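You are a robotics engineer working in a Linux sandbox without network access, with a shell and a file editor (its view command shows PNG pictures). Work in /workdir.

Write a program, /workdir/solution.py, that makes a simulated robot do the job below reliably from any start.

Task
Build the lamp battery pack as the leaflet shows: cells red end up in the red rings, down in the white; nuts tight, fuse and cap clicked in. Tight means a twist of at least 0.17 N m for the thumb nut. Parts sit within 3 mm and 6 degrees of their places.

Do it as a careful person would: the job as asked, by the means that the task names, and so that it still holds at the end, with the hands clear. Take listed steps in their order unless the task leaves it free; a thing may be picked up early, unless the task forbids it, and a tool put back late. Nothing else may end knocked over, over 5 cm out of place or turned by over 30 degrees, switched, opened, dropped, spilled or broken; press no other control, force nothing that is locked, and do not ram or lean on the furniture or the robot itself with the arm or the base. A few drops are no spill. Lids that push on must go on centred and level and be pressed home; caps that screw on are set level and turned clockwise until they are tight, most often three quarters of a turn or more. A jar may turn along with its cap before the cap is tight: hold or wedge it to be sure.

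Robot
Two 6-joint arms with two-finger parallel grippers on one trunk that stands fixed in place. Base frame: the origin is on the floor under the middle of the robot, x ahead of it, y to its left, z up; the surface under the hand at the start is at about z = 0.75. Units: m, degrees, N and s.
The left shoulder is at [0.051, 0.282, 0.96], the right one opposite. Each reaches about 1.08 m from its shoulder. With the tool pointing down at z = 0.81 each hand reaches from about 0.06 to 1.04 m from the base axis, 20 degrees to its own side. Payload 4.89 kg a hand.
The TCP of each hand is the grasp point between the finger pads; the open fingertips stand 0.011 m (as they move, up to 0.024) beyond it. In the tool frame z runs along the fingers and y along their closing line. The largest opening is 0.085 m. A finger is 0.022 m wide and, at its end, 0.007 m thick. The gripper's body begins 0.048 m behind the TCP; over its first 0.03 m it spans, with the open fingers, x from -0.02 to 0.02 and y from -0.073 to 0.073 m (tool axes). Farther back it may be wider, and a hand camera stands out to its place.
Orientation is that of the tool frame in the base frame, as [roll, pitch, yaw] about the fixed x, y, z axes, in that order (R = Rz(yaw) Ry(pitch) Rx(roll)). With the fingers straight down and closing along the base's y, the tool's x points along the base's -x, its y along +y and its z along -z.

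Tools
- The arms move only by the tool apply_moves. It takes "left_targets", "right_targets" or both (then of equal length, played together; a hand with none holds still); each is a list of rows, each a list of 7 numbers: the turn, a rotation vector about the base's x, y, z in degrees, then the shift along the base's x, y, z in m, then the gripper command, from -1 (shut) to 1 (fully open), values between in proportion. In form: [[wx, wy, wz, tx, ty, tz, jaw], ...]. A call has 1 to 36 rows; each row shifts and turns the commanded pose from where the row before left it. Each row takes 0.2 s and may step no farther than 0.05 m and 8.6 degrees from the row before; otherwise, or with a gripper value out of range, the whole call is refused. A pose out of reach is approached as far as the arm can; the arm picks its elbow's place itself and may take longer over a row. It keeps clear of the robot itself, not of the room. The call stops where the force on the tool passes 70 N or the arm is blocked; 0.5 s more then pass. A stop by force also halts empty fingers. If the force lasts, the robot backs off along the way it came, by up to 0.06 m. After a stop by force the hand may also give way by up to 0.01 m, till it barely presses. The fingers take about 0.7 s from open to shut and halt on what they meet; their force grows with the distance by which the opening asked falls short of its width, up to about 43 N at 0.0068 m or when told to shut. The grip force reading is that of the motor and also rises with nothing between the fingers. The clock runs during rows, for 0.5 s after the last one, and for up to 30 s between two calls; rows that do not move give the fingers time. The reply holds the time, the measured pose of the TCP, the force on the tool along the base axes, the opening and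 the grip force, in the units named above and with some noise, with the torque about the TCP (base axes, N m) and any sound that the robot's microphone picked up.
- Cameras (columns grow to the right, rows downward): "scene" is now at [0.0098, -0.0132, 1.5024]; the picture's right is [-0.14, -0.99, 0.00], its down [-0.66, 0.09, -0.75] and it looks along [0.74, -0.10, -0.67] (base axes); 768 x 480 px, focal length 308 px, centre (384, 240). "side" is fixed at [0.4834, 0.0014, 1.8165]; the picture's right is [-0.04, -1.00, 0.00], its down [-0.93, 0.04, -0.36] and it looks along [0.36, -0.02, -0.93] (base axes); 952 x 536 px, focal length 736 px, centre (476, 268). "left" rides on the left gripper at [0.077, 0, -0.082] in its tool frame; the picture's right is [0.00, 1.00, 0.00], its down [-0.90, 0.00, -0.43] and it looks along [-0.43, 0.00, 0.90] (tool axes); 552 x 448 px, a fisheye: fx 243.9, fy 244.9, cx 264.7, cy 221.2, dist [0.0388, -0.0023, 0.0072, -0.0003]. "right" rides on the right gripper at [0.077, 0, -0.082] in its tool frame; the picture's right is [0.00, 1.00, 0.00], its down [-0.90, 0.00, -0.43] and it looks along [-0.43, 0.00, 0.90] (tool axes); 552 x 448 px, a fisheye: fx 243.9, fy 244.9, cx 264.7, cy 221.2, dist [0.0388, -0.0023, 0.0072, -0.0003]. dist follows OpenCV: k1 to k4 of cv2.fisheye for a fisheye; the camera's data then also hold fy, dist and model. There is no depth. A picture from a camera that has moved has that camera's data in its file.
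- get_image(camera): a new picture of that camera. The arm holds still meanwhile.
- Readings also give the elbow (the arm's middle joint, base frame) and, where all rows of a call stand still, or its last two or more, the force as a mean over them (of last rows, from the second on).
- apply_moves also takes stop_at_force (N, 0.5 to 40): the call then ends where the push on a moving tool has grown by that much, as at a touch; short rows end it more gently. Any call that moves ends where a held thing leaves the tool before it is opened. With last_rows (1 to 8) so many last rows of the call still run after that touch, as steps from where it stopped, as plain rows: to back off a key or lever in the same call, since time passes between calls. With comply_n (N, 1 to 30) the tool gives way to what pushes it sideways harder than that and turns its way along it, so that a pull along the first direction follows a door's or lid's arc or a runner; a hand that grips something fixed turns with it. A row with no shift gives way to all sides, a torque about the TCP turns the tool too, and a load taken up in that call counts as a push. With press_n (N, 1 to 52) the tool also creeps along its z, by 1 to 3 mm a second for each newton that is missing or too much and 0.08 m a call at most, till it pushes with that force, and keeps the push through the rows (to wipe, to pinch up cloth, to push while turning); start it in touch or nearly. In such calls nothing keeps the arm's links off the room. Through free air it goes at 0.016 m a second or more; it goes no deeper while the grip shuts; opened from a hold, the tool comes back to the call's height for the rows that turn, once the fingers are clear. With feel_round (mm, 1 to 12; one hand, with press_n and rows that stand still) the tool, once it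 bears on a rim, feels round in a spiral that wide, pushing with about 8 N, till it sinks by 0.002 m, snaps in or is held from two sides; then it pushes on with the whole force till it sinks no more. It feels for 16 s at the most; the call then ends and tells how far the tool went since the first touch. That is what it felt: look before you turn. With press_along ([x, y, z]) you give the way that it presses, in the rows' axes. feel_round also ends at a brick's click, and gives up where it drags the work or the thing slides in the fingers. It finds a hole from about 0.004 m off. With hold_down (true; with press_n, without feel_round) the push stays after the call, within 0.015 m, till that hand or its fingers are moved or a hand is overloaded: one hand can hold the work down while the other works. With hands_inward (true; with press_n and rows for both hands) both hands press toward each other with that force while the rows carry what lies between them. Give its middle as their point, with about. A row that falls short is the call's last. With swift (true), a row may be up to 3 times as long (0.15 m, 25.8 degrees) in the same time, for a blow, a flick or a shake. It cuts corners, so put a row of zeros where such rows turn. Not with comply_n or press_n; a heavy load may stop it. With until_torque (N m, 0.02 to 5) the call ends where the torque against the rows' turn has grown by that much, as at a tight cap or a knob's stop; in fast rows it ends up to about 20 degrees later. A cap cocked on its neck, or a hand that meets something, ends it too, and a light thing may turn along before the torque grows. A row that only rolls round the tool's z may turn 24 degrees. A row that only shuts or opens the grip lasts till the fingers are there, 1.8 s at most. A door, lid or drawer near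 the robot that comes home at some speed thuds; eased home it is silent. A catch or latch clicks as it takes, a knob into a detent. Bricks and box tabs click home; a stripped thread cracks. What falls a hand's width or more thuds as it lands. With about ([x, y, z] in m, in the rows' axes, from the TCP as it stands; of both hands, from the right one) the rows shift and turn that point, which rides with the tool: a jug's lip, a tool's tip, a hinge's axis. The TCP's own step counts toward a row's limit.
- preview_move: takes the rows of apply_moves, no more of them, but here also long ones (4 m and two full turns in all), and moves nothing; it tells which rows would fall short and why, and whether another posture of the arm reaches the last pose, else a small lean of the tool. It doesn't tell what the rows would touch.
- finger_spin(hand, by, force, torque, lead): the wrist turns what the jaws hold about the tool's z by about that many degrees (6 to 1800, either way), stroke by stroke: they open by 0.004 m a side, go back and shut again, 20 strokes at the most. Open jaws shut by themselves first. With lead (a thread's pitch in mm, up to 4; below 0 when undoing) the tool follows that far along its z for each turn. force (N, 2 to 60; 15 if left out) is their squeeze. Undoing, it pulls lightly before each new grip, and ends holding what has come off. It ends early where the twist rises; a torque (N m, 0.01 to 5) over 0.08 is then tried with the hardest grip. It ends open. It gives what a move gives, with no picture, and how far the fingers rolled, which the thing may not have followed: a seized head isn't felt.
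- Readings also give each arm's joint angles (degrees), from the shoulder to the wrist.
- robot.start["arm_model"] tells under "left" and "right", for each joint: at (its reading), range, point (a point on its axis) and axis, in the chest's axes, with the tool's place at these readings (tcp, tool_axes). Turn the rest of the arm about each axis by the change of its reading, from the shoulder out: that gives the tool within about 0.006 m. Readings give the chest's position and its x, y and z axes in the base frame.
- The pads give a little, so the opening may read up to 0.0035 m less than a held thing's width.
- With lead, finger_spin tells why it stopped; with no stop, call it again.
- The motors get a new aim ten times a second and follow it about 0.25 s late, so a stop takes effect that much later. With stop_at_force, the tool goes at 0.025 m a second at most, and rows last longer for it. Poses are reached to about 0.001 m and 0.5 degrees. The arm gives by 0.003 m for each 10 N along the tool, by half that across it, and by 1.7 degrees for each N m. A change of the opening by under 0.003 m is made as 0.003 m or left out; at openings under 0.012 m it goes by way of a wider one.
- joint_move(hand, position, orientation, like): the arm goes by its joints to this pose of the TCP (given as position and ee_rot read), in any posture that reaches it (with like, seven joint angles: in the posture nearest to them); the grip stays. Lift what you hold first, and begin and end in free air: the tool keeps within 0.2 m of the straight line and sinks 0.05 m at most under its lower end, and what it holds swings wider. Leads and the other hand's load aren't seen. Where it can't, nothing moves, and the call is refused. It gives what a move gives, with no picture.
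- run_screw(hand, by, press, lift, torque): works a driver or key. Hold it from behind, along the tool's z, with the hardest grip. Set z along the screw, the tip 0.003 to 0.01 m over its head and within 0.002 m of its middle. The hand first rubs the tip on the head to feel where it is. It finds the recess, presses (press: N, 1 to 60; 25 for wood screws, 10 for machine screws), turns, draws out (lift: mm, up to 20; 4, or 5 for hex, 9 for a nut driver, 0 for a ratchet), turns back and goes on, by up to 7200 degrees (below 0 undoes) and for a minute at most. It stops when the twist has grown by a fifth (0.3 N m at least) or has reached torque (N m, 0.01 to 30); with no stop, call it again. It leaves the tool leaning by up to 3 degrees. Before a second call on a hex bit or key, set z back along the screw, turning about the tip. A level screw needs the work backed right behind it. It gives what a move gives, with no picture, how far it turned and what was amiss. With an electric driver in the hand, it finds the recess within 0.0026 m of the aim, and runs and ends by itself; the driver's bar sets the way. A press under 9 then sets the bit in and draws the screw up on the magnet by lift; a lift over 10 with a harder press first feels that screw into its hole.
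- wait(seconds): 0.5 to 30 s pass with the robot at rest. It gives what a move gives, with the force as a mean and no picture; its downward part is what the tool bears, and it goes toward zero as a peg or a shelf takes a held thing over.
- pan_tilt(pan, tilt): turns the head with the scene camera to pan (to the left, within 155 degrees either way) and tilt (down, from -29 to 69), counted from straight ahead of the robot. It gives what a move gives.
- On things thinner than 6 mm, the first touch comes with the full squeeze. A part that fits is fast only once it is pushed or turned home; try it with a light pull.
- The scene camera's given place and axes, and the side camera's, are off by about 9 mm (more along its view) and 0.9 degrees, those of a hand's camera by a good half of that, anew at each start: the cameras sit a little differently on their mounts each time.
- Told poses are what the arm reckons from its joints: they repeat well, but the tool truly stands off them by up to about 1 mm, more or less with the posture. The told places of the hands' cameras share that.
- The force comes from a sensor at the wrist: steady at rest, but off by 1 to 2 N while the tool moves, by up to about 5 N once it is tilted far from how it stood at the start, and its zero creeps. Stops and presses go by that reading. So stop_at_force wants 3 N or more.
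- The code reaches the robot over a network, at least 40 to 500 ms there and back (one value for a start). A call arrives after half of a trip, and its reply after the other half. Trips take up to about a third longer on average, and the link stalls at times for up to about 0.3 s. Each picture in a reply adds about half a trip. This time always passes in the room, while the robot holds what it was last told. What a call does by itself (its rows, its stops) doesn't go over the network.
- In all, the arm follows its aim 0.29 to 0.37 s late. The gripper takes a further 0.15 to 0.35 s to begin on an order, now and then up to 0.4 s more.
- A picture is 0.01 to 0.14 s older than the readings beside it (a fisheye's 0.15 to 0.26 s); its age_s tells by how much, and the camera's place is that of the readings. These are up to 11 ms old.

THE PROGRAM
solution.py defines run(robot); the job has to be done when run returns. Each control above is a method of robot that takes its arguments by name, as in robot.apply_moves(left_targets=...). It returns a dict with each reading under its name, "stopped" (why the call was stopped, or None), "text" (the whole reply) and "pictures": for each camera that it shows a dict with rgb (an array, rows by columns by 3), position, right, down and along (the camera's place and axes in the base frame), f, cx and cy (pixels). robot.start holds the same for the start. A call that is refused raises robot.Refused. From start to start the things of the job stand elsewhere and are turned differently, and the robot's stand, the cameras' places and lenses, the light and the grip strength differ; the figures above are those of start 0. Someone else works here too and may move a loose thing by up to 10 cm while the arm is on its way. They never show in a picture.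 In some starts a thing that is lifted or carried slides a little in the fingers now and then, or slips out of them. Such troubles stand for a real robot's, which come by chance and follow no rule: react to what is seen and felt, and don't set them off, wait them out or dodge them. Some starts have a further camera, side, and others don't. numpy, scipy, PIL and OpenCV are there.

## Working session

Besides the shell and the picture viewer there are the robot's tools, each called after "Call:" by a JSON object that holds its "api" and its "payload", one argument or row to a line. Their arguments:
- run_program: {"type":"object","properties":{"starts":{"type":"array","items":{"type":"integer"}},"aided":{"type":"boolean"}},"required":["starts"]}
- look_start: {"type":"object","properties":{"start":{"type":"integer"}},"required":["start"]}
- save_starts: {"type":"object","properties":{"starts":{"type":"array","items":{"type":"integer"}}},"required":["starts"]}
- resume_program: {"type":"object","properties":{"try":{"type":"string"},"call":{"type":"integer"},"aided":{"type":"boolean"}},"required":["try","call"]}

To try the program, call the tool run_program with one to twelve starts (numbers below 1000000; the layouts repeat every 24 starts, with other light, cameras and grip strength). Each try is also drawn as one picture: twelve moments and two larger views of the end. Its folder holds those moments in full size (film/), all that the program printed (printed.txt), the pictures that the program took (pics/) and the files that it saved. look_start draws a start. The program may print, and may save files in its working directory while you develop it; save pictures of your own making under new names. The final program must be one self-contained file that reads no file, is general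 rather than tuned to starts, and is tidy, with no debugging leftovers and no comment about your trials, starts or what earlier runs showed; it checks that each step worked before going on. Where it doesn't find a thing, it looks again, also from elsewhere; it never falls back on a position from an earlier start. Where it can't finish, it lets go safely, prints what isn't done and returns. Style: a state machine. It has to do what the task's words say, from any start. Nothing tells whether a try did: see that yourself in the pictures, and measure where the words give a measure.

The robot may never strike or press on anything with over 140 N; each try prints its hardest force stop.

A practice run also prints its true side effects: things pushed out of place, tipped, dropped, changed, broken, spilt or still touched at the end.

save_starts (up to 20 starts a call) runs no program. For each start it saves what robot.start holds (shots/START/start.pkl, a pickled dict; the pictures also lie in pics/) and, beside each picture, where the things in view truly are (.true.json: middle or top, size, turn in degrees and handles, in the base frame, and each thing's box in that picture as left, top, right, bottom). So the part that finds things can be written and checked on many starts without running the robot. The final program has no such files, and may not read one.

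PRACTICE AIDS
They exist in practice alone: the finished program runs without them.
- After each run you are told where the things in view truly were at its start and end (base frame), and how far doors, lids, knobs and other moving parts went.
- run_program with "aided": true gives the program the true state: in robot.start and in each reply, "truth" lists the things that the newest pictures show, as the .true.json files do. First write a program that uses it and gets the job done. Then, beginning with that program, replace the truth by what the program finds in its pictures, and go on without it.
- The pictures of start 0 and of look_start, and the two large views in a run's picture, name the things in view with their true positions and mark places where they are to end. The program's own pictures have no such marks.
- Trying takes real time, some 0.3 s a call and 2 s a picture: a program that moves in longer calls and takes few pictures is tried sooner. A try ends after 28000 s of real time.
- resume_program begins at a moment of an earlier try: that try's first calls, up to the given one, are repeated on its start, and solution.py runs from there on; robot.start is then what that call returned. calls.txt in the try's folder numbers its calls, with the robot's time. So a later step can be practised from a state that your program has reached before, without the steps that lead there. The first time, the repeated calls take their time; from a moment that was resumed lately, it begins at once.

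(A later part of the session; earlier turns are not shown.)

View /workdir/runs/012_start2/film.png

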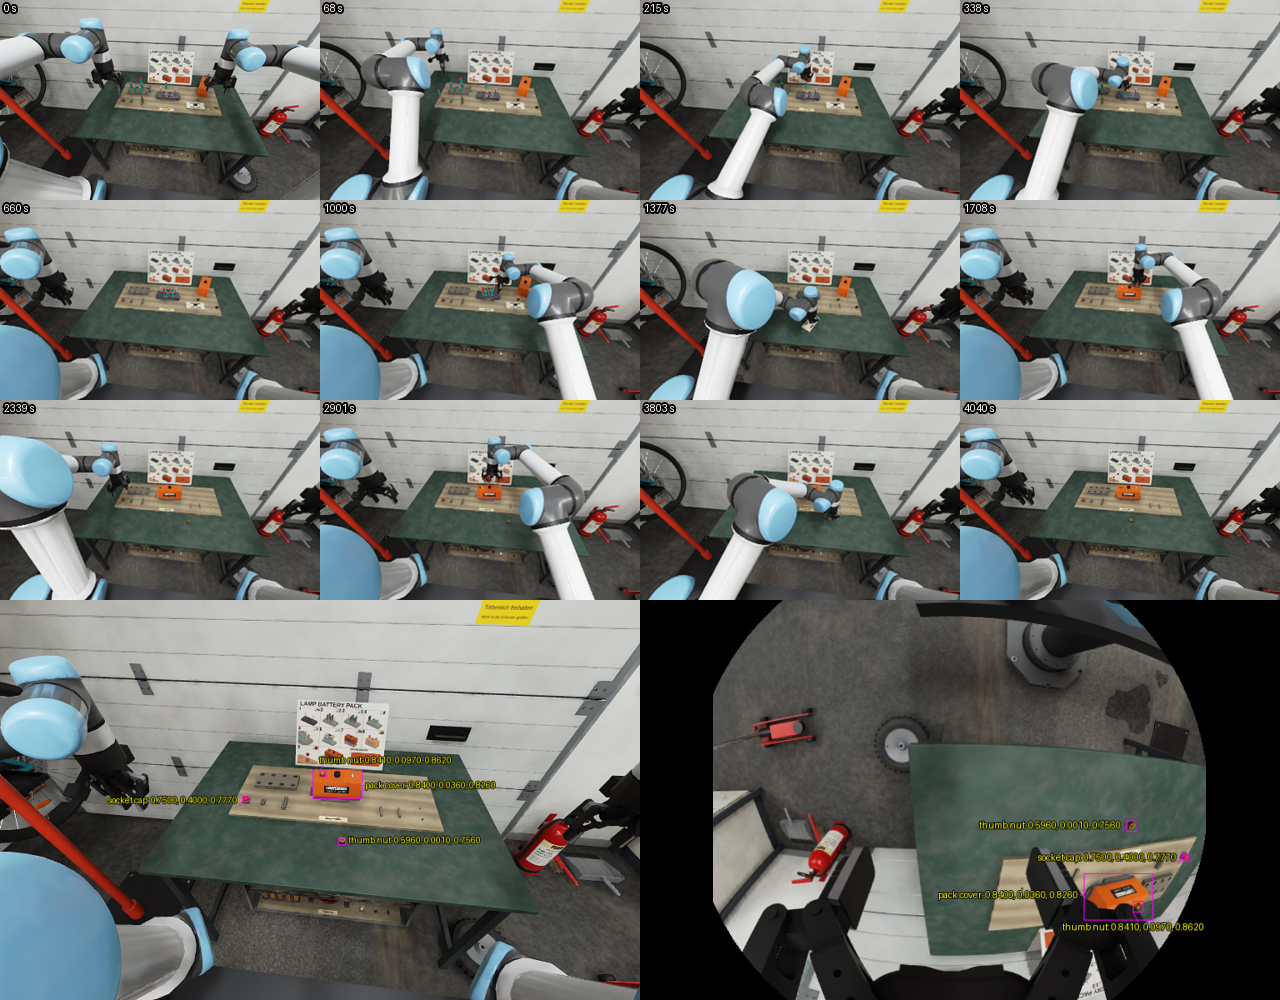

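```bash
cd /workdir; L=runs/012_start2/dev.log; grep -n "SETBACK\|PLAN\|heard" $L | cut -c1-200 | sed 's/\[.the [a-z]* tool went since the first touch//' | head -80
```

```text
2:   PLAN fuse right [-147.     6.2  -23. ] -> [  0.8 -80.1   8.8] seat cost 4.9 tilts [60, 30] camera -90 hold [ -0.  -19.9  19.5]
43:  349 t714 r rows6 {'press_n': 10, 'feel_round': 2} [  0.8 -99.2  26.9] F [-2.5 -0.5  0.5] w18.9 : [-0.0005, 0.0002, -0.0064]', 'heard: snap', 'stopped in
58:!! SETBACK the fuse is not in its seat
76:   PLAN fuse right [  0.7 -79.9   7.8] -> [  0.9 -79.7   9.1] seat cost 2.3 tilts [15, 15] camera -90 hold [-0.  -4.1 21.2]
126:!! SETBACK the fuse is not in its seat
144:   PLAN fuse right [ -0.8 -78.6   7.6] -> [  0.9 -79.7   9.1] seat cost 2.6 tilts [14, 15] camera -90 hold [-0.  -4.1 21.2]
194:!! SETBACK the fuse is not in its seat
212:   PLAN fuse right [  0.9 -78.5   7.5] -> [  0.9 -79.7   9.1] seat cost 2.7 tilts [15, 15] camera 90 hold [ 0.   4.1 21.2]
261:!! SETBACK the fuse is not in its seat
279:   PLAN fuse right [  1.9 -79.4   7.2] -> [  0.9 -79.7   9.1] seat cost 2.4 tilts [7, 8] camera 90 hold [ 0.   2.6 19.4]
328:!! SETBACK the fuse is not in its seat
346:   PLAN fuse right [  0.8 -79.    7.8] -> [  0.9 -79.7   9.1] seat cost 2.3 tilts [7, 8] camera 90 hold [ 0.   2.5 18.8]
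395:!! SETBACK the fuse is not in its seat
413:   PLAN fuse right [ -0.4 -79.2   7.3] -> [  0.1 -78.7  11.9] seat cost 2.6 tilts [15, 15] camera -90 hold [-0.  -4.6 22.9]
463:   PLAN contact plate left [ -89.8 -220.   -12.9] -> [ 0.1  1.3 50.4] seat cost 0.5 tilts [7, 8] camera 90 hold [-0.  -2.7 26.6]
487:!! SETBACK the contact plate is not seen in the fingers
504:   PLAN contact plate left [-261.2  -42.4  -35.5] -> [ 0.1  1.3 50.4] seat cost 0.6 tilts [8, 8] camera 90 hold [ 0.   0.3 27. ]
530:!! SETBACK the contact plate is not seen in the fingers
547:   PLAN contact plate left [-261.3  -41.6  -35.5] -> [ 0.1  1.3 50.4] seat cost 0.5 tilts [8, 8] camera 90 hold [ 0.   0.3 27. ]
576:!! SETBACK the contact plate is not seen in the fingers
593:   PLAN contact plate left [-261.   -42.8  -35.4] -> [ 0.1  1.3 50.4] seat cost 0.7 tilts [8, 8] camera 90 hold [ 0.   0.3 27. ]
622:!! SETBACK the contact plate is not seen in the fingers
639:   PLAN contact plate left [-261.1  -41.8  -35.4] -> [ 0.1  1.3 50.4] seat cost 0.7 tilts [8, 8] camera 90 hold [ 0.   0.3 27. ]
666:!! SETBACK the contact plate is not seen in the fingers
683:   PLAN contact plate left [-261.1  -41.6  -35.3] -> [ 0.1  1.3 50.4] seat cost 0.5 tilts [8, 8] camera 90 hold [ 0.   0.3 27. ]
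712:!! SETBACK the contact plate is not seen in the fingers
729:   PLAN contact plate left [-260.9  -41.6  -35.2] -> [ 0.1  1.3 50.4] seat cost 0.9 tilts [8, 8] camera 90 hold [ 0.   0.3 27. ]
756:!! SETBACK the contact plate is not seen in the fingers
773:   PLAN contact plate left [-261.1  -41.6  -35.4] -> [ 0.1  1.3 50.4] seat cost 0.3 tilts [0, 0] camera 90 hold [ 0.   3.  25.7]
802:!! SETBACK the contact plate is not seen in the fingers
819:   PLAN contact plate left [-260.6  -41.9  -35.3] -> [ 0.1  1.3 50.4] seat cost 0.9 tilts [15, 15] camera 90 hold [-0.  -4.2 27.5]
863:   PLAN cover right [ 131.1 -312.9   13.4] -> [-0.2 -0.6 28.4] seat cost 1.6 tilts [15, 15] camera -105 hold [-0.9 -3.5 67.2]
910:   PLAN thumb nut right [ -15.  -251.   -19.8] -> [ -0.2 -60.6  80.9] seat cost 2.0 tilts [0, 0] camera -165 hold [ 0.   0.  19.2]
920:!! SETBACK things are not where they were round the thumb nut
938:   PLAN thumb nut right [  -8.7 -318.8  -20.2] -> [ -0.2 -60.6  80.9] seat cost 2.3 tilts [0, 0] camera -165 hold [  0.    0.  -19.6]
1014:!! SETBACK the thumb nut does not go into its seat
1031:   PLAN thumb nut right [ -87.8 -386.9  -20.4] -> [  3.6 -70.9  77. ] seat cost 2.4 tilts [0, 0] camera -157 hold [  0.    0.  -19.6]
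1076:!! SETBACK the thumb nut is not seen in the fingers
1093:   PLAN thumb nut left [-240.4  -42.   -32.5] -> [ 2.1 52.3 77.2] seat cost 2.3 tilts [0, 0] camera 173 hold [  0.    0.  -19.6]
1158:!! SETBACK the thumb nut is not in its seat
1275:   PLAN thumb nut left [ 0.4 63.1 71.9] -> [ 2.1 52.3 77.2] seat cost 2.5 tilts [7, 8] camera -142 hold [ 2.8  0.  21.3]
1287:!! SETBACK the fingers met something on their way down to the thumb nut
1405:   PLAN thumb nut left [ 0.5 64.2 71.8] -> [ 2.1 52.3 77.2] seat cost 2.3 tilts [7, 7] camera -157 hold [ 1.2  0.  20.9]
1423:!! SETBACK the thumb nut has left the left hand
1541:   PLAN thumb nut left [ 2.3 66.5 71.6] -> [ 2.1 52.3 77.2] seat cost 2.8 tilts [7, 8] camera -142 hold [ -2.8   0.  -21.1]
1631:!! SETBACK the thumb nut is not in its seat
1801:   PLAN thumb nut left [-242.7 -162.4  -31.4] -> [-0.1 55.7 74.8] seat cost 2.2 tilts [0, 0] camera 159 hold [ 0.   0.  19.2]
1835:!! SETBACK the thumb nut can't be fitted as it now lies in the fingers
1852:   PLAN thumb nut left [-242.6 -162.1  -32. ] -> [-0.1 55.7 74.8] seat cost 2.3 tilts [0, 0] camera 159 hold [ 0.   0.  19.2]
1928:!! SETBACK the thumb nut does not go into its seat
1945:   PLAN thumb nut left [-240.3  -41.8  -31.5] -> [-0.1 55.7 74.8] seat cost 2.7 tilts [8, 7] camera -169 hold [ -2.8   0.  -21.1]
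2005:!! SETBACK the thumb nut can't be fitted as it now lies in the fingers
```

```bash
cd /workdir && L=runs/012_start2/dev.log; c(){ sed -n "$1p" $L | sed "s/stopped in row \([0-9]*\) ([a-z]* hand): the force on the tool changed.*/TOUCH \1/; s/the [a-z]* tool went since the first touch//; s/'stop_at_force'/sf/" | cut -c1-210; }; c 84,112; echo ...; c 420,462
```

```text
  376 look
      fit fuse met 1.00 [  1.2 -79.5   7.1] moved [ 0.2  0.9 -1.2] [0.4 0.4 0.1] err [ 0.2  0.6 -0.9] truetilt 2 yaw -91.0
      fit fuse met 1.00 [  1.2 -79.3   7.1] moved [ 0.1  1.  -1.2] [0.1 0.1 0.1] err [ 0.1  0.7 -0.9] truetilt 2 yaw -91.0
  377 t772 r rows2  [  0.8 -83.8  27.8] F [-1.1  0.1  1.5] w28.8 
  378 t773 r rows1  [  0.8 -83.8  27.7] F [-1.2 -0.3  1.3] w18.9 
  379 t775 r rows6  [  0.4 -84.   62.6] F [-1.7 -0.7 -2.7] w19.2 
== carry at call 379 t775
  380 look
      fit fuse met 0.43 [  0.4 -79.5  41.9] moved [ 0.   0.1 -0.1] [ 0.2 -0.   0. ] err [-0.6  0.5 -0.1] truetilt 3 yaw -91.0
      fit fuse met 0.43 [  0.4 -79.2  41.7] moved [ 0.   0.4 -0.3] [ 2.1 -0.1  0.1] err [-0.6  0.9 -0.3] truetilt 3 yaw -91.0
      fit fuse met 0.43 [  0.4 -79.2  41.7] moved [ 0.  0. -0.] [ 0.1 -0.   0.1] err [-0.6  0.9 -0.3] truetilt 3 yaw -91.0
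  381 t778 r rows8  [  1.6 -83.9  53.7] F [-0.5 -3.3 -1.2] w19.2 
== insert at call 381 t778
  382 look
      fit fuse met 0.43 [  1.7 -79.8  32.5] moved [-0.  -0.1 -0.1] [ 0.1 -0.1  0.1] err [-0.2  1.2 -0.5] truetilt 6 yaw -90.0
      fit fuse met 0.43 [  1.7 -79.7  32.5] moved [ 0.  -0.  -0.2] [ 0.6 -0.1  0.4] err [-0.2  1.3 -0.5] truetilt 6 yaw -90.0
      fit fuse met 0.43 [  1.7 -79.8  32.5] moved [-0. -0.  0.] [ 0.1 -0.1  0.5] err [-0.2  1.3 -0.5] truetilt 6 yaw -90.0
      fit holder met 0.16 [1.7 1.9 0.3] moved [0.8 1.6 0.6] [ 0.   0.  -0.2] err [  0.7  -0.1 -13.2] truetilt 8 yaw -90.0
  383 t779 r rows2  [  0.4 -82.9  53.7] F [-0.5 -2.4 -1.6] w19.2 
  384 t781 r rows4 {sf: 5} [  0.7 -84.4  40.9] F [-1.4 -1.3 -1.1] w19.2 
  385 look
      fit fuse met 0.43 [  0.6 -80.5  19.7] moved [0.  0.1 0. ] [ 0.  -0.1  0.1] err [-0.4  1.5 -1.3] truetilt 6 yaw -89.0
      fit fuse met 0.43 [  0.6 -80.4  19.7] moved [0.  0.1 0. ] [ 0.5 -0.1  0.2] err [-0.4  1.6 -1.3] truetilt 6 yaw -89.0
      fit fuse met 0.43 [  0.6 -80.5  19.7] moved [-0. -0.  0.] [-0.1 -0.1  0.4] err [-0.4  1.5 -1.3] truetilt 6 yaw -89.0
      fit holder met 0.23 [ 1.7  0.5 -0.4] moved [ 0.9  0.2 -0.1] [-0.  -0.  -0.7] err [ 0.7  1.5 -6.9] truetilt 4 yaw -90.0
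  386 t782 r rows2  [  1.6 -83.4  40.2] F [-2.2 -2.1 -1.9] w19.2 
  387 t784 r rows7 {sf: 5} [  1.5 -83.2  36. ] F [-0.9 -1.4 -0.4] w19.2 ["TOUCH 6
  388 t793 r rows6 {'press_n': 10, 'feel_round': 2} [ -1.1 -81.4  28.7] F [ 0.5 -1.2 -0.1] w19.2 [': [-0.0024, 0.0019, -0.0075]', 'stopped in row 6 (right hand): it sank and bears again, or is held from two sid
== release at call 388 t793
...
  567 t1135 r rows12 {sf: 5} [  0.1 -83.3  30.4] F [-1.5 -0.7  0.7] w29.1 
  568 look
      fit fuse met 0.97 [  0.4 -78.6   6.1] moved [ 0.5  0.7 -0.8] [-0.   0.3 -0.2] err [ 0.4  0.4 -0.9] truetilt 0 yaw -89.0
      fit fuse met 0.96 [  0.2 -78.5   6. ] moved [ 0.2  0.8 -0.9] [ 0.   0.  -0.2] err [ 0.2  0.5 -1. ] truetilt 0 yaw -89.0
  569 t1137 r rows2  [ -0.3 -83.   28.7] F [-2.  -0.5  1.6] w29.1 
  570 t1138 r rows1  [ -0.2 -83.   28.7] F [-1.7 -0.4  2. ] w18.9 
  571 t1140 r rows6  [ -0.1 -82.4  63.2] F [-1.1  0.7 -3.6] w18.9 
== carry at call 571 t1140
  572 look
      fit fuse met 0.39 [ -0.2 -77.3  40.8] moved [-0.   0.6  0.3] [ 0.1  0.1 -0.1] err [-0.2  1.7 -1.2] truetilt 0 yaw -89.0
      fit fuse met 0.41 [ -0.2 -77.1  40.8] moved [-0.   0.8  0.3] [ 2.1  0.1 -0.3] err [-0.2  2.  -1.2] truetilt 0 yaw -89.0
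      fit fuse met 0.46 [ -0.2 -77.1  40.7] moved [ 0. -0. -0.] [ 0.2  0.1 -0.4] err [-0.2  2.  -1.2] truetilt 0 yaw -89.0
  573 t1143 r rows8  [  0.7 -84.9  58.9] F [-0.6 -2.5 -0.6] w18.9 
== insert at call 573 t1143
  574 look
      fit fuse met 0.48 [  0.7 -80.5  36.1] moved [ 0.  -0.  -0.2] [ 0.2 -0.1  0.1] err [-0.3  1.5 -0.9] truetilt 2 yaw -89.0
      fit fuse met 0.49 [  0.7 -80.3  36. ] moved [-0.   0.2 -0.3] [ 1.8 -0.1  0.3] err [-0.3  1.8 -1. ] truetilt 2 yaw -89.0
      fit fuse met 0.46 [  0.7 -80.3  35.9] moved [-0.  0. -0.] [ 0.1 -0.1  0.3] err [-0.3  1.9 -1.1] truetilt 2 yaw -89.0
      fit holder met 0.16 [-1.2  3.   3.1] moved [-1.3  1.7  0.7] [0.  0.  1.8] err [ -1.2   1.  -12.4] truetilt 10 yaw -90.0
  575 t1144 r rows2  [ -0.3 -82.5  57.1] F [-0.6 -3.7 -1.5] w18.9 
  576 t1146 r rows3 {sf: 5} [ -0.4 -83.1  45.6] F [-0.8 -2.6 -1.5] w18.9 
  577 look
      fit fuse met 0.48 [ -0.4 -78.2  22.9] moved [-0.   0.6  0.1] [ 0.4 -0.   0. ] err [-0.4  1.8 -1.1] truetilt 2 yaw -89.0
      fit fuse met 0.46 [ -0.4 -78.2  22.9] moved [-0.   0.7  0.2] [ 2.2 -0.   0.2] err [-0.4  2.  -1.1] truetilt 2 yaw -89.0
      fit fuse met 0.46 [ -0.4 -78.1  22.9] moved [-0.   0.1 -0. ] [ 0.3 -0.1  0.3] err [-0.4  2.1 -1.1] truetilt 2 yaw -89.0
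      fit holder met 0.37 [-0.2  3.7  3. ] moved [-0.3  2.4  0.6] [-0.  -0.  -0.1] err [-0.2  1.7 -5.5] truetilt 5 yaw -90.0
  578 t1147 r rows2  [  0.7 -82.4  44.3] F [-0.8 -1.  -2. ] w18.9 
  579 t1150 r rows7 {sf: 5} [  0.  -83.7  37. ] F [-1.  -0.2 -0.8] w18.9 ["TOUCH 7
== release at call 579 t1150
  580 t1151 r rows1  [ -0.1 -82.6  36.9] F [-1.3  0.2  1.4] w28.8 
  581 t1153 r rows5  [  0.2 -83.   66.3] F [-1.   0.1  1.3] w28.8 
== press at call 581 t1153
  582 t1156 r rows9  [  0.1 -84.5  61.8] F [-0.8 -0.4  1.4] w0.0 
  583 t1157 r rows2  [  0.1 -84.4  55.8] F [-1.2 -0.6  1.4] w0.0 
  584 t1159 r rows9 {sf: 5} [  0.  -84.2  46.8] F [-0.5 -0.2  2.4] w0.0 ["TOUCH 8
  585 t1161 r rows6 {'press_n': 20} [  0.5 -84.1  45.8] F [-1.8 -1.1 20.6] w0.0 
  586 t1163 r rows6 {'press_n': 35} [  0.7 -84.   45.4] F [-5.8 -1.3 35.7] w0.0 
  587 t1165 r rows6 {'press_n': 50} [  0.7 -83.7  45.1] F [-8.9 -2.5 49.8] w0.0 
  588 t1167 r rows6  [ -0.3 -84.9  52. ] F [-0.6  0.2  0.4] w0.0 
== verify at call 588 t1167
  589 look
      fit fuse met 1.00 [  0.1 -77.8  10.5] moved [0.  0.8 0.6] [ 0.1  0.1 -0.2] err [-0.9  3.2 -4.5] truetilt 1 yaw -90.0
== choose at call 589 t1167
```

```bash
cd /workdir && L=runs/012_start2/dev.log; c(){ sed -n "$1p" $L | sed "s/stopped in row \([0-9]*\) ([a-z]* hand): the force on the tool changed.*/TOUCH \1/; s/the [a-z]* tool went since the first touch//; s/'stop_at_force'/sf/" | cut -c1-210; }; c 820,1000
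```

```text
== approach at call 757 t1502
  758 t1506 l rows19  [-264.4  -40.1   47.1] F [ 0.8 -0.1  0.6] w24.0 
  759 look
  760 t1511 l rows18  [-264.3  -39.5   37.5] F [0.6 0.3 1. ] w24.0 
  761 look
      fit contact plate met 0.93 [-260.2  -42.   -35.4] moved [ 0.4 -0.1 -0.1] [ 0.  -0.1 -0.1] err [ 0.8 -2.   0.1] truetilt 0 yaw -30.0
== grasp at call 761 t1511
  762 t1512 l rows2  [-264.4  -39.7   36.7] F [0.5 0.5 0.8] w24.0 
  763 t1516 l rows12 {sf: 5} [-263.9  -39.9   -7.7] F [0.9 0.2 1.1] w24.0 
  764 look
      fit contact plate met 0.87 [-260.1  -42.   -35.3] moved [ 0.1 -0.   0. ] [-0.  -0.2  0. ] err [ 0.8 -2.   0.2] truetilt 0 yaw -30.0
      fit contact plate met 0.88 [-260.1  -42.   -35.3] moved [ 0.1 -0.   0.1] [ 0.  -0.1  0. ] err [ 0.8 -2.   0.2] truetilt 0 yaw -30.0
  765 t1517 l rows1  [-263.9  -39.9   -7.8] F [ 1.1 -0.1  1.3] w14.1 
  766 t1519 l rows6  [-264.5  -39.5   27.5] F [ 0.7 -0.1 -0.2] w14.1 
== carry at call 766 t1519
  767 look
      fit contact plate met 0.83 [-260.5  -41.9   -0.3] moved [ 0.3 -0.4 -0.3] [-0.3  0.   0.1] err [ 0.5 -1.9 -0.8] truetilt 0 yaw -30.0
      fit contact plate met 0.84 [-260.3  -41.9   -0.5] moved [ 0.4 -0.4 -0.6] [-0.2 -0.   0.3] err [ 0.7 -1.9 -1. ] truetilt 0 yaw -30.0
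      fit contact plate met 0.80 [-260.4  -42.1   -0.6] moved [-0.  -0.1 -0.1] [-0.   0.1 -0.1] err [ 0.6 -2.  -1.1] truetilt 0 yaw -30.0
  768 t1525 l rows22  [  0.5   5.5 127.9] F [ 0.4  0.1 -0.1] w14.1 
== insert at call 768 t1525
  769 look
      fit contact plate met 0.72 [ 0.8  0.3 99.9] moved [ 0.5 -0.4 -0.2] [ 0.1 -0.3 -0.3] err [-0.2 -0.7 -0.6] truetilt 0 yaw -90.0
      fit contact plate met 0.67 [ 0.6  0.2 99.7] moved [ 0.2 -0.5 -0.5] [ 0.  -0.3 -0.5] err [-0.4 -0.7 -0.8] truetilt 0 yaw -90.0
      fit contact plate met 0.72 [ 0.9  0.  99.6] moved [ 0.3 -0.2 -0.1] [ 0.1 -0.1  0.3] err [-0.2 -0.9 -0.9] truetilt 0 yaw -90.0
      fit holder met 0.78 [ 0.2 -0.7  2.4] moved [ 0.1 -2.   0. ] [0. 0. 0.] err [ 0.2 -0.7 -1.1] truetilt 2 yaw -90.0
  770 t1526 l rows2  [ -0.3   4.  128.7] F [0.3 0.9 0. ] w14.1 
  771 t1528 l rows3 {sf: 5} [  0.2   5.1 117.4] F [0.1 0.9 0.4] w14.1 
  772 look
      fit contact plate met 0.74 [ 0.6 -0.2 89.5] moved [ 0.1 -0.2  0.1] [0.1 0.  0.1] err [-0.4 -1.2 -1. ] truetilt 0 yaw -90.0
      fit contact plate met 0.75 [ 0.6 -0.1 89.5] moved [ 0.  -0.1  0.1] [0.  0.  0.1] err [-0.4 -1.1 -1. ] truetilt 0 yaw -90.0
      fit contact plate met 0.74 [ 0.6 -0.2 89.4] moved [ 0.1 -0.1 -0. ] [0.1 0.  0.1] err [-0.4 -1.2 -1.1] truetilt 0 yaw -90.0
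      fit holder met 0.49 [-0.2 -0.6  2.4] moved [-0.5  0.1  0. ] [-0.  0. -0.] err [-0.2 -0.6 -1.1] truetilt 2 yaw -90.0
  773 t1529 l rows2  [ -0.3   4.9 115.5] F [0.6 0.6 0.8] w14.1 
  774 t1531 l rows27 {sf: 5} [ -0.1   4.9 115.3] F [0.6 0.2 1.8] w14.1 ["TOUCH 4
  775 t1538 l rows6 {'press_n': 10, 'feel_round': 2} [ 0.7  6.3 79.1] F [-0.1 -0.1  1.3] w14.1 [': [0.0006, 0.0013, -0.0359]', 'stopped in row 6 (left hand): it sank and bears again, or is held from two sides; 
== release at call 775 t1538
  776 t1539 l rows1  [ 0.6  6.3 79.1] F [0.2 0.3 0.9] w24.0 
  777 t1540 l rows5  [  0.8   6.3 109.2] F [ 0.5  0.1 -0.4] w24.0 
== verify at call 777 t1540
  778 look
      fit contact plate met 0.96 [ 0.8  1.6 51.4] moved [1.  2.1 1. ] [-2.3  0.3 -0.2] err [-0.2 -0.2 -0.1] truetilt 2 yaw -90.0
== choose at call 778 t1540
   PLAN cover right [ 131.1 -312.9   13.4] -> [-0.2 -0.6 28.4] seat cost 1.6 tilts [15, 15] camera -105 hold [-0.9 -3.5 67.2]
== approach at call 778 t1540
  779 t1549 l rows36  [-443.2  458.1  291.6] F [ 0.5 -0.1 -0.1] w24.0 
  780 t1558 r rows35  [ 127.8 -311.4  135.2] F [-0.7 -0.8  3.6] w34.7 
  781 look
  782 t1562 r rows18  [ 127.9 -311.5  125.6] F [-0.1 -1.1  3.5] w34.7 
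  783 look
      fit cover met 0.96 [ 131.2 -312.8   13.8] moved [0.1 0.1 0.3] [-0.1 -0.2  0. ] err [ 0.2  0.2 -0.2] truetilt 0 yaw 163.0
== grasp at call 783 t1562
  784 t1564 r rows2  [ 127.7 -310.5  125.7] F [-0.6 -0.6  3.7] w34.7 
  785 t1567 r rows12 {sf: 5} [ 127.9 -310.4   81.6] F [-0.1 -1.3  4.6] w34.7 
  786 look
      fit cover met 0.97 [ 131.2 -312.7   13.4] moved [-0.1  0.1 -0.4] [ 0.1 -0.   0. ] err [ 0.1  0.3 -0.6] truetilt 0 yaw 163.0
      fit cover met 0.99 [ 131.2 -312.8   13.5] moved [-0.  -0.  -0.2] [-0. -0.  0.] err [ 0.1  0.2 -0.5] truetilt 0 yaw 163.0
  787 t1568 r rows2  [ 128.  -311.2   80.4] F [-0.3 -0.9  4.1] w34.7 
  788 t1570 r rows1  [ 128.  -311.    80.5] F [-1.1  0.   4.3] w25.9 
  789 t1572 r rows6  [ 128.  -311.4  115.2] F [-0.2 -0.6  1. ] w25.9 
== carry at call 789 t1572
  790 look
      fit cover met 0.96 [ 131.1 -313.5   48.8] moved [-0.  -0.3  0.6] [ 0.3 -0.1  0.1] err [ 0.   0.5 -0.2] truetilt 0 yaw 163.0
      fit cover met 0.95 [ 131.1 -313.4   48.8] moved [ 0.  -0.2  0.6] [ 0.3 -0.1  0.2] err [ 0.1  0.6 -0.2] truetilt 0 yaw 163.0
      fit cover met 0.96 [ 131.  -313.5   48.8] moved [-0.1 -0.1  0. ] [ 0.1  0.  -0.1] err [ 0.   0.5 -0.2] truetilt 0 yaw 163.0
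  791 t1580 r rows36  [ -1.8  -3.1 199.8] F [-1.7 -1.2  0.8] w25.9 
  792 t1581 r rows1  [ -1.8  -3.1 199.8] F [-1.7 -1.3  0.7] w25.9 
== insert at call 792 t1581
  793 look
      fit cover met 0.88 [ -0.6   0.  132.8] moved [-0.3 -0.5 -0.7] [-0.1 -0.2 -0.1] err [ 0.3 -0.  -0.2] truetilt 0 yaw -90.0
      fit cover met 0.88 [ -0.6  -0.  132.7] moved [-0.2 -0.5 -0.7] [-0.1 -0.2 -0.1] err [ 0.4 -0.  -0.3] truetilt 0 yaw -90.0
      fit cover met 0.88 [ -0.6   0.  132.7] moved [-0.1  0.   0. ] [-0.  0.  0.] err [ 0.3 -0.  -0.3] truetilt 0 yaw -90.0
      fit holder met 0.00 [-0.2 -0.6  2.4] moved [0. 0. 0.] [ 0.  0. -0.] err [-0.2 -1.6 -1.1] truetilt 2 yaw -90.0
  794 t1582 r rows2  [ -1.7  -3.7 200.8] F [-1.5 -1.   0.5] w25.9 
  795 t1588 r rows22 {sf: 5} [ -1.1  -3.4 117. ] F [-1.2 -0.9  0.4] w25.9 
  796 look
      fit cover met 0.95 [ 0.2 -1.1 50.3] moved [ 0.1 -0.2  0.4] [0.  0.1 0. ] err [ 0.2 -0.  -0.7] truetilt 0 yaw -90.0
      fit cover met 0.95 [ 0.2 -1.1 50.3] moved [ 0.1 -0.2  0.4] [0.1 0.1 0.1] err [ 0.2 -0.  -0.7] truetilt 0 yaw -90.0
      fit cover met 0.95 [ 0.2 -1.1 50.3] moved [ 0.1 -0.   0. ] [-0.  0. -0.] err [ 0.2 -0.  -0.7] truetilt 0 yaw -90.0
      fit holder met 0.00 [-0.2 -0.6  2.4] moved [0. 0. 0.] [ 0.  0. -0.] err [-0.2 -1.6 -1.1] truetilt 2 yaw -90.0
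  797 t1589 r rows2  [ -2.3  -3.5 114.6] F [-1.4 -1.   1.7] w25.9 
  798 t1591 r rows16 {sf: 5} [ -2.1  -3.5 112.3] F [-1.7 -0.3  3.4] w25.9 ["TOUCH 5
  799 t1603 r rows6 {'press_n': 10, 'feel_round': 2} [-0.9 -3.9 96.1] F [-1.5 -1.1  3.1] w25.9 [': [0.0014, -0.0005, -0.0162]', 'stopped in row 6 (right hand): it sank and bears again, or is held from two sides
== release at call 799 t1603
  800 t1604 r rows1  [-1.  -3.9 96.1] F [-1.2 -0.6  2.9] w35.2 
  801 t1606 r rows5  [ -0.8  -3.8 126. ] F [-1.4 -0.5  1.6] w35.2 
== verify at call 801 t1606
  802 look
      fit cover met 0.97 [ 0.4 -2.6 29.4] moved [ 0.7 -2.   1. ] [-2.3  0.1 -0.5] err [ 0.4 -0.3 -0.6] truetilt 2 yaw -91.0
== choose at call 802 t1606
   PLAN thumb nut right [ -15.  -251.   -19.8] -> [ -0.2 -60.6  80.9] seat cost 2.0 tilts [0, 0] camera -165 hold [ 0.   0.  19.2]
== approach at call 802 t1606
  803 t1614 r rows36  [ -11.8 -237.9  125.8] F [-0.5 -1.4  2.4] w35.2 
  804 t1617 r rows9  [ -14.9 -250.9   54.4] F [-0.7 -1.6  2.1] w35.2 
  805 look
  806 t1621 r rows18  [ -14.8 -251.    44.6] F [-0.4 -1.5  2.8] w35.2 
  807 look
      fit thumb nut met 0.45 [ -14.8 -251.2  -20.8] moved [ 0.2 -0.3 -1. ] [-0.1 -0.1 -0. ] err [-5.8 67.8 -0.8] truetilt 0 yaw -17.0
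      fit thumb nut met 0.45 [ -15.  -250.6  -19.8] moved [ 0.   0.4 -0. ] [-1.4 -1.1 -0. ] err [-6.  68.4  0.2] truetilt 0 yaw -17.0
      fit thumb nut met 0.43 [ -14.8 -251.3  -20.6] moved [ 0.2 -0.7 -0.9] [-3.2 -1.5 -0. ] err [-5.8 67.7 -0.6] truetilt 0 yaw -17.0
!! SETBACK things are not where they were round the thumb nut
== recover at call 807 t1621
  808 t1624 r rows7  [ -14.8 -250.8   84.9] F [-0.5 -0.8  2. ] w35.2 
== choose at call 808 t1624
== search at call 808 t1624
  809 t1626 r rows10  [ -27.8 -254.6  129.2] F [-1.5 -1.1  2.1] w35.2 
  810 t1631 r rows21  [ -15.1 -252.   164.8] F [-1.4 -0.2  2. ] w85.1 
  811 look
  812 t1635 r rows14  [ -37.4 -291.9  157.8] F [-2.1 -1.5  2.7] w85.1 
  813 look
  814 t1639 r rows14  [ -29.1 -254.7  163.7] F [-1.5 -0.8  2.3] w85.1 
  815 look
  816 t1642 r rows14  [ -55.4 -228.   157.9] F [-0.5 -0.6  2.9] w85.1 
  817 look
  818 t1646 r rows14  [ -14.5 -250.9  163.5] F [-1.  -0.2  2.2] w85.1 
  819 look
   missing []
== choose at call 819 t1646
   PLAN thumb nut right [  -8.7 -318.8  -20.2] -> [ -0.2 -60.6  80.9] seat cost 2.3 tilts [0, 0] camera -165 hold [  0.    0.  -19.6]
== approach at call 819 t1646
  820 t1652 r rows13  [  -8.3 -319.    54.4] F [-1.4 -0.6  2. ] w33.9 
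  821 look
  822 t1656 r rows18  [  -8.5 -319.    44.7] F [-1.3 -1.   2.4] w33.9 
  823 look
      fit thumb nut met 0.88 [  -8.7 -319.   -20.5] moved [ 0.  -0.2 -0.4] [ 0.  -0.1  0. ] err [ 0.3  0.  -0.5] truetilt 0 yaw -17.0
      fit thumb nut met 0.92 [  -8.6 -318.9  -20.5] moved [ 0.1 -0.1 -0.4] [ 0.6 -2.7  0. ] err [ 0.4  0.1 -0.5] truetilt 0 yaw -17.0
      fit thumb nut met 0.87 [  -8.5 -319.   -20.5] moved [ 0.1 -0.1 -0. ] [-1.4 -0.7 -0.1] err [ 0.5 -0.  -0.5] truetilt 0 yaw -17.0
== grasp at call 823 t1656
  824 t1658 r rows2  [  -8.6 -319.    44.8] F [-0.8 -1.   2.5] w33.9 
  825 t1661 r rows12 {sf: 5} [  -8.9 -319.1   -1.2] F [-0.9 -1.3  1.6] w33.9 
  826 look
      fit thumb nut met 0.85 [  -8.8 -319.1  -19.6] moved [-0.1 -0.2  0.9] [ 0.5 -1.3  0. ] err [ 0.2 -0.1  0.4] truetilt 0 yaw -17.0
      fit thumb nut met 0.86 [  -8.6 -319.   -20.2] moved [ 0.1 -0.   0.3] [ 0.  -0.3  0. ] err [ 0.4 -0.  -0.2] truetilt 0 yaw -17.0
  827 t1662 r rows2  [  -8.9 -319.1   -1.1] F [-0.9 -1.6  1.5] w33.9 
  828 t1664 r rows1  [  -8.9 -319.1   -1.2] F [-1.1 -1.6  1.6] w23.2 
  829 t1666 r rows6  [  -8.7 -319.    34.4] F [-0.7 -1.1  1.6] w23.2 
== carry at call 829 t1666
  830 look
      fit thumb nut met 0.79 [  -7.8 -319.2   15. ] moved [ 0.6 -0.2 -0.4] [-0.  -0.1 -0. ] err [ 1.2 -0.2 -1. ] truetilt 0 yaw -17.0
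      fit thumb nut met 0.88 [  -7.  -319.1   14. ] moved [ 1.5 -0.2 -1.4] [ 0.  -3.2  0. ] err [ 2.  -0.1 -2. ] truetilt 0 yaw -17.0
      fit thumb nut met 0.85 [  -6.1 -319.3   13.1] moved [ 0.8 -0.2 -0.9] [-0.  -0.7 -0. ] err [ 2.9 -0.3 -2.9] truetilt 0 yaw -17.0
  831 t1671 r rows22  [ -1.3 -60.6 124.1] F [-1.6 -1.8  1.2] w23.2 
== insert at call 831 t1671
  832 look
      fit thumb nut met 0.57 [ -0.7 -60.9 104.8] moved [-0.1 -0.3  0.1] [ 0.2 -0.6 -0. ] err [ 0.3  0.1 -1.2] truetilt 1 yaw -2.0
      fit thumb nut met 0.55 [ -0.6 -60.8 104.6] moved [ 0.  -0.1 -0.1] [ 0.6 -2.2 -0. ] err [ 0.4  0.2 -1.4] truetilt 1 yaw -2.0
      fit thumb nut met 0.52 [ -0.3 -60.9 104.4] moved [ 0.3 -0.1 -0.2] [ 0.1 -0.1  0. ] err [ 0.7  0.1 -1.6] truetilt 1 yaw -2.0
      fit cover met 0.70 [ 0.4 -2.  27.7] moved [ 0.6 -1.5 -0.7] [-0.1 -0.  -0.6] err [ 0.4 -0.  -2.3] truetilt 2 yaw -91.0
      fit holder met 0.91 [-0.7 -2.1  1.4] moved [-1.1 -0.1 -0.3] [-0.  -0.   0.1] err [-0.7  0.9 -3.1] truetilt 2 yaw -91.0
  833 t1673 r rows2  [ -1.3 -61.4 123.1] F [-1.6 -1.2  1.4] w23.2 
  834 t1674 r rows3 {sf: 5} [ -2.1 -61.8 111.3] F [-0.5 -1.1  2. ] w23.2 
  835 look
      fit thumb nut met 0.54 [ -1.6 -62.3  92. ] moved [ 0.1 -0.   0. ] [ 0.1  0.1 -0. ] err [ 0.4 -0.3 -1. ] truetilt 1 yaw -2.0
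      fit thumb nut met 0.55 [ -1.4 -62.3  91.9] moved [ 0.2  0.  -0.1] [ 0.2 -0.5  0. ] err [ 0.6 -0.3 -1.1] truetilt 1 yaw -2.0
      fit thumb nut met 0.56 [ -2.  -62.5  92.6] moved [-0.6 -0.2  0.8] [-0.3  1.6 -0. ] err [-0.  -0.5 -0.4] truetilt 1 yaw -2.0
      fit cover met 0.78 [ 0.6 -2.1 27.5] moved [ 1.3 -0.   0.1] [-0.1 -0.   0. ] err [ 0.6 -0.1 -2.5] truetilt 2 yaw -91.0
      fit holder met 0.96 [-0.1 -2.2  1.3] moved [-0.7 -0.1 -0.2] [-0.  -0.   0.4] err [-0.1  0.8 -3.2] truetilt 2 yaw -91.0
  836 t1676 r rows2  [ -0.2 -61.8 109.4] F [-1.   0.9  2.9] w23.2 
  837 t1678 r rows9 {sf: 5} [ -0.7 -62.4 103.8] F [-1.2  0.6  2.4] w23.7 ["TOUCH 8
  838 t1695 r rows6 {'press_n': 10, 'feel_round': 2} [ -1.  -63.2 103.2] F [ 2.3  4.1 10.1] w23.2 [': [-0.0002, -0.0009, -0.0005]']
  839 t1697 r rows3  [ -2.1 -64.8 109.6] F [-0.8 -1.3  1.3] w23.2 
  840 t1698 r rows1 {sf: 5} [ -1.1 -62.1 110.4] F [-1.4 -1.2  1.7] w23.2 
  841 look
      fit thumb nut met 0.58 [ -0.6 -62.7  91.2] moved [ 0.  -0.2  0. ] [ 0. -0. -0.] err [ 0.4  0.3 -0.8] truetilt 2 yaw -1.0
      fit thumb nut met 0.60 [ -1.4 -62.9  91.8] moved [-0.7 -0.3  0.7] [ 0.2 -0.8 -0. ] err [-0.4  0.1 -0.2] truetilt 2 yaw -1.0
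      fit thumb nut met 0.60 [ -4.1 -63.8  94.8] moved [-2.7 -0.9  3. ] [-0.5  1.7  0. ] err [-3.1 -0.8  2.8] truetilt 2 yaw -1.0
      fit cover met 0.49 [ 2.3 -5.2 25.6] moved [ 2.4 -3.1 -1.7] [-0.1 -0.  -0.2] err [ 2.3  3.8 -4.4] truetilt 3 yaw -91.0
      fit holder met 0.93 [ 1.8 -6.6 -0.1] moved [-0.5 -1.4  0.3] [ 0.  -0.   0.8] err [ 1.8  2.4 -4.6] truetilt 3 yaw -91.0
  842 t1699 r rows2  [  1.5 -66.1 109.5] F [-4.7  0.6  4.9] w23.2 
  843 t1701 r rows10 {sf: 5} [  1.7 -66.2 109.2] F [-2.2  0.1  1.4] w23.2 ["TOUCH 4
  844 t1704 r rows6 {'press_n': 10, 'feel_round': 3} [  1.5 -66.4 103.4] F [-0.5 -1.1  3.1] w23.2 [': [0.0003, -0.0002, -0.0055]', 'stopped in row 6 (right hand): it sank and bears again, or is held from two si
  845 t1705 r rows3  [  1.4 -66.4 112.2] F [-1.3 -0.9  1.6] w23.2 
  846 t1706 r rows1 {sf: 5} [  2.2 -66.2 109.6] F [-1.7 -1.   1.7] w23.2 
  847 look
      fit thumb nut met 0.60 [  2.7 -66.9  90.4] moved [-0.1 -0.   0. ] [0.  0.1 0. ] err [ 0.7  0.1 -1.6] truetilt 2 yaw 0.0
      fit thumb nut met 0.56 [  2.1 -67.1  90.9] moved [-0.6 -0.2  0.5] [ 0.1 -0.3 -0. ] err [ 0.1 -0.1 -1.1] truetilt 2 yaw 0.0
      fit thumb nut met 0.64 [  1.6 -67.3  91.3] moved [-0.5 -0.2  0.5] [ 0.1 -0.5 -0. ] err [-0.4 -0.3 -0.7] truetilt 2 yaw 0.0
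      fit cover met 0.62 [ 2.  -8.4 25.3] moved [ 0.1 -1.8 -0.6] [-0. -0. -0.] err [ 1.   2.6 -4.7] truetilt 3 yaw -90.0
      fit holder met 0.93 [ 1.9 -9.   0.2] moved [-0.1 -0.5  0.8] [ 0.  -0.   0.8] err [ 0.9  2.  -4.4] truetilt 3 yaw -90.0
  848 t1708 r rows2  [  2.2 -68.3 106.8] F [-3.4  1.1  1.5] w23.2 
  849 t1709 r rows9 {sf: 5} [  1.6 -68.5 103.3] F [-2.4 -0.7  1.7] w23.2 ["TOUCH 5
```

```bash
cd /workdir && L=runs/012_start2/dev.log; c(){ sed -n "$1p" $L | sed "s/stopped in row \([0-9]*\) ([a-z]* hand): the force on the tool changed.*/TOUCH \1/; s/the [a-z]* tool went since the first touch//; s/'stop_at_force'/sf/" | cut -c1-420; }; c 1118,1158; c 1615,1631; cd dev; python3 vv.py 012_start2 nut 807 832 835 $(grep -A1 "== verify" ../runs/012_start2/dev.log | grep look | tail -2 | awk '{print $1}') 2>&1 | tail -1
```

```text
  908 t1871 l rows18  [  2.9  52.8 121.2] F [-0.3 -0.5 -1. ] w23.2 
== insert at call 908 t1871
  909 look
      fit thumb nut met 0.54 [  2.3  52.6 100.3] moved [-0.1 -0.1 -0.1] [0.1 0.3 0. ] err [ 0.3  0.6 -1.7] truetilt 4 yaw 37.0
      fit thumb nut met 0.51 [ 3.8 52.4 98.5] moved [ 1.4 -0.3 -1.8] [-0.1 -0.8 -0. ] err [ 1.8  0.4 -3.5] truetilt 4 yaw 37.0
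      fit thumb nut met 0.54 [  1.9  52.6 100.7] moved [-1.8  0.1  2.2] [0.4 2.3 0. ] err [-0.1  0.6 -1.3] truetilt 4 yaw 37.0
      fit cover met 0.20 [ 5.  -9.  25.7] moved [2.1 0.3 0.2] [-0.  0. -0.] err [ 6.  11.  -4.4] truetilt 3 yaw -90.0
      fit holder met 0.00 [ 3.  -9.3  0.1] moved [0. 0. 0.] [-0. -0.  0.] err [ 2.9 10.7 -5. ] truetilt 3 yaw -90.0
  910 t1872 l rows3 {sf: 5} [  3.1  52.6 109.8] F [-0.1  0.1 -0.7] w23.2 
  911 look
      fit thumb nut met 0.51 [ 2.1 52.3 88.7] moved [-0.4 -0.1 -0.2] [0.  0.3 0. ] err [ 0.1  0.3 -1.3] truetilt 4 yaw 37.0
      fit thumb nut met 0.54 [ 2.  52.4 89. ] moved [-0.5 -0.   0.1] [0.2 1.6 0. ] err [-0.   0.4 -1. ] truetilt 4 yaw 37.0
      fit thumb nut met 0.54 [ 1.1 52.4 90. ] moved [-0.9 -0.   1. ] [0.1 0.6 0. ] err [-0.9  0.4 -0. ] truetilt 4 yaw 37.0
      fit cover met 0.20 [  3.9 -11.   25.9] moved [ 0.9 -1.7  0.4] [ 0.  0. -0.] err [ 4.9  9.  -4.2] truetilt 3 yaw -90.0
      fit holder met 0.00 [ 3.  -9.3  0.1] moved [0. 0. 0.] [-0. -0.  0.] err [ 2.9 10.7 -5. ] truetilt 3 yaw -90.0
  912 t1874 l rows2  [  2.7  53.  108.5] F [-0.1  0.8 -0.9] w23.2 
  913 t1876 l rows10 {sf: 5} [  2.4  52.8 106.8] F [-0.3  0.6 -0.1] w23.2 ["TOUCH 5
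  914 t1893 l rows6 {'press_n': 10, 'feel_round': 2} [  1.   51.  106.7] F [ 3.5 -1.2  7.1] w23.2 [': [-0.0016, -0.0017, 0.0]']
  915 t1894 l rows2  [  0.1  50.9 108.6] F [-0.8  0.4 -1.1] w23.2 
  916 t1895 l rows1 {sf: 5} [  2.5  53.2 109. ] F [ 0.  -0.1 -0.8] w23.2 
  917 look
      fit thumb nut met 0.53 [ 1.6 52.8 88. ] moved [ 0.  -0.   0.1] [-0.   0.1  0. ] err [-0.4 -0.2 -1. ] truetilt 4 yaw 37.0
      fit thumb nut met 0.53 [ 0.3 53.  89.7] moved [-1.3  0.1  1.8] [ 0.3  1.8 -0. ] err [-1.7  0.   0.7] truetilt 4 yaw 37.0
      fit thumb nut met 0.54 [-0.  53.  90.1] moved [-0.3 -0.   0.4] [0.1 0.6 0. ] err [-2.  -0.   1.1] truetilt 4 yaw 37.0
      fit cover met 0.20 [  3.1 -11.4  25.9] moved [ 0.2 -2.   0.4] [ 0.  0. -0.] err [ 4.1  8.7 -4.2] truetilt 3 yaw -90.0
      fit holder met 0.00 [ 3.  -9.3  0.1] moved [0. 0. 0.] [-0. -0.  0.] err [ 2.9 10.7 -5. ] truetilt 3 yaw -90.0
  918 t1897 l rows2  [  2.8  52.4 108.5] F [-0.6  0.3 -0.9] w23.2 
  919 t1898 l rows10 {sf: 5} [  2.8  52.3 106.7] F [-0.4  0.2  0.2] w23.2 ["TOUCH 5
  920 t1912 l rows6 {'press_n': 10, 'feel_round': 3} [ 2.2 62.4 98.3] F [-0.5  0.5  1.3] w23.2 [': [-0.0006, 0.01, -0.0085]', 'stopped in row 6 (left hand): it sank and bears again, or is held from two sides; the commanded pose is now the measured one']
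== release at call 920 t1912
  921 t1914 l rows1  [ 2.4 62.5 97.8] F [-1.   2.2  0. ] w33.3 
  922 t1915 l rows5  [  2.3  62.5 128. ] F [-0.1  0.2 -0.5] w33.3 
== tighten at call 922 t1915
  923 t1918 l rows9  [  2.5  52.1 116.6] F [-0.4  1.  -0.2] w33.3 
  924 t1920 l rows5 {sf: 5} [  1.9  51.8 101.8] F [0.3 0.  0.7] w33.6 ["TOUCH 5
  925 t1923 l rows0 {'hand': 'left', 'by': 1800, 'torque': 0.3, 'lead': 1.0} [  1.9  49.7 104.2] F [0.  0.1 0.7] w0.0 ['fingers rolled: 0.0', 'strokes: 0', 'stopped: the jaws are shut, and hold nothing']
  926 t1924 l rows5  [  2.1  49.8 134.2] F [ 0.5  0.3 -0.7] w0.0 
== verify at call 926 t1924
  927 look
      fit thumb nut met 0.25 [ 3.2 56.2 72.4] moved [1.1 3.9 1.2] [-1.6  0.1 -0. ] err [ 2.2 -6.8 -0.6] truetilt 3 yaw 30.0
!! SETBACK the thumb nut is not in its seat
  1289 t3055 l rows2  [  0.3  57.7 106.2] F [ 0.5  1.8 -4.9] w23.2 
  1290 t3057 l rows10 {sf: 5} [  1.4  58.3 105.1] F [ 1.7  1.9 -0.1] w23.2 ["TOUCH 6
  1291 t3075 l rows6 {'press_n': 10, 'feel_round': 5} [ 0.7 63.4 96.7] F [ 4.1 -3.6  6.2] w23.2 [': [-0.0004, 0.0053, -0.0084]']
== release at call 1291 t3075
  1292 t3076 l rows1  [ 0.8 63.4 96.8] F [-0.2  0.8 -0.2] w33.3 
  1293 t3078 l rows5  [ -0.8  65.2 123.6] F [ 0.1  1.  -1.2] w33.3 
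== tighten at call 1293 t3078
  1294 t3082 l rows16  [  0.   55.2 114.1] F [-0.3  1.  -0.5] w33.3 
  1295 t3084 l rows5 {sf: 5} [-0.6 55.8 94.5] F [0.2 0.5 0.4] w33.3 
  1296 t3147 l rows0 {'hand': 'left', 'by': 1800, 'torque': 0.3, 'lead': 1.0} [-1.3 58.1 91.6] F [ 0.5  0.7 -0.6] w35.5 ['fingers rolled: 811.0', 'strokes: 7']
  1297 t3210 l rows0 {'hand': 'left', 'by': 1800, 'torque': 0.3, 'lead': 1.0} [ 0.1 57.3 91.7] F [-0.2  0.9 -0.7] w35.2 ['fingers rolled: 940.0', 'strokes: 6']
  1298 t3255 l rows0 {'hand': 'left', 'by': 1800, 'torque': 0.3, 'lead': 1.0} [ 0.3 57.4 92.1] F [ 0.2  1.  -0.7] w35.5 ['fingers rolled: 361.0', 'strokes: 5', 'stopped: the twist at the wrist rose to the torque asked for']
  1299 t3257 l rows5  [  0.   57.4 122.3] F [ 0.2  1.1 -1.1] w35.5 
== verify at call 1299 t3257
  1300 look
      fit thumb nut met 0.60 [ 1.4 56.6 72.1] moved [1.6 1.  3.4] [ 0.3 -0.2  0. ] err [ 0.4  0.6 -1.9] truetilt 3 yaw 20.0
!! SETBACK the thumb nut is not in its seat
```

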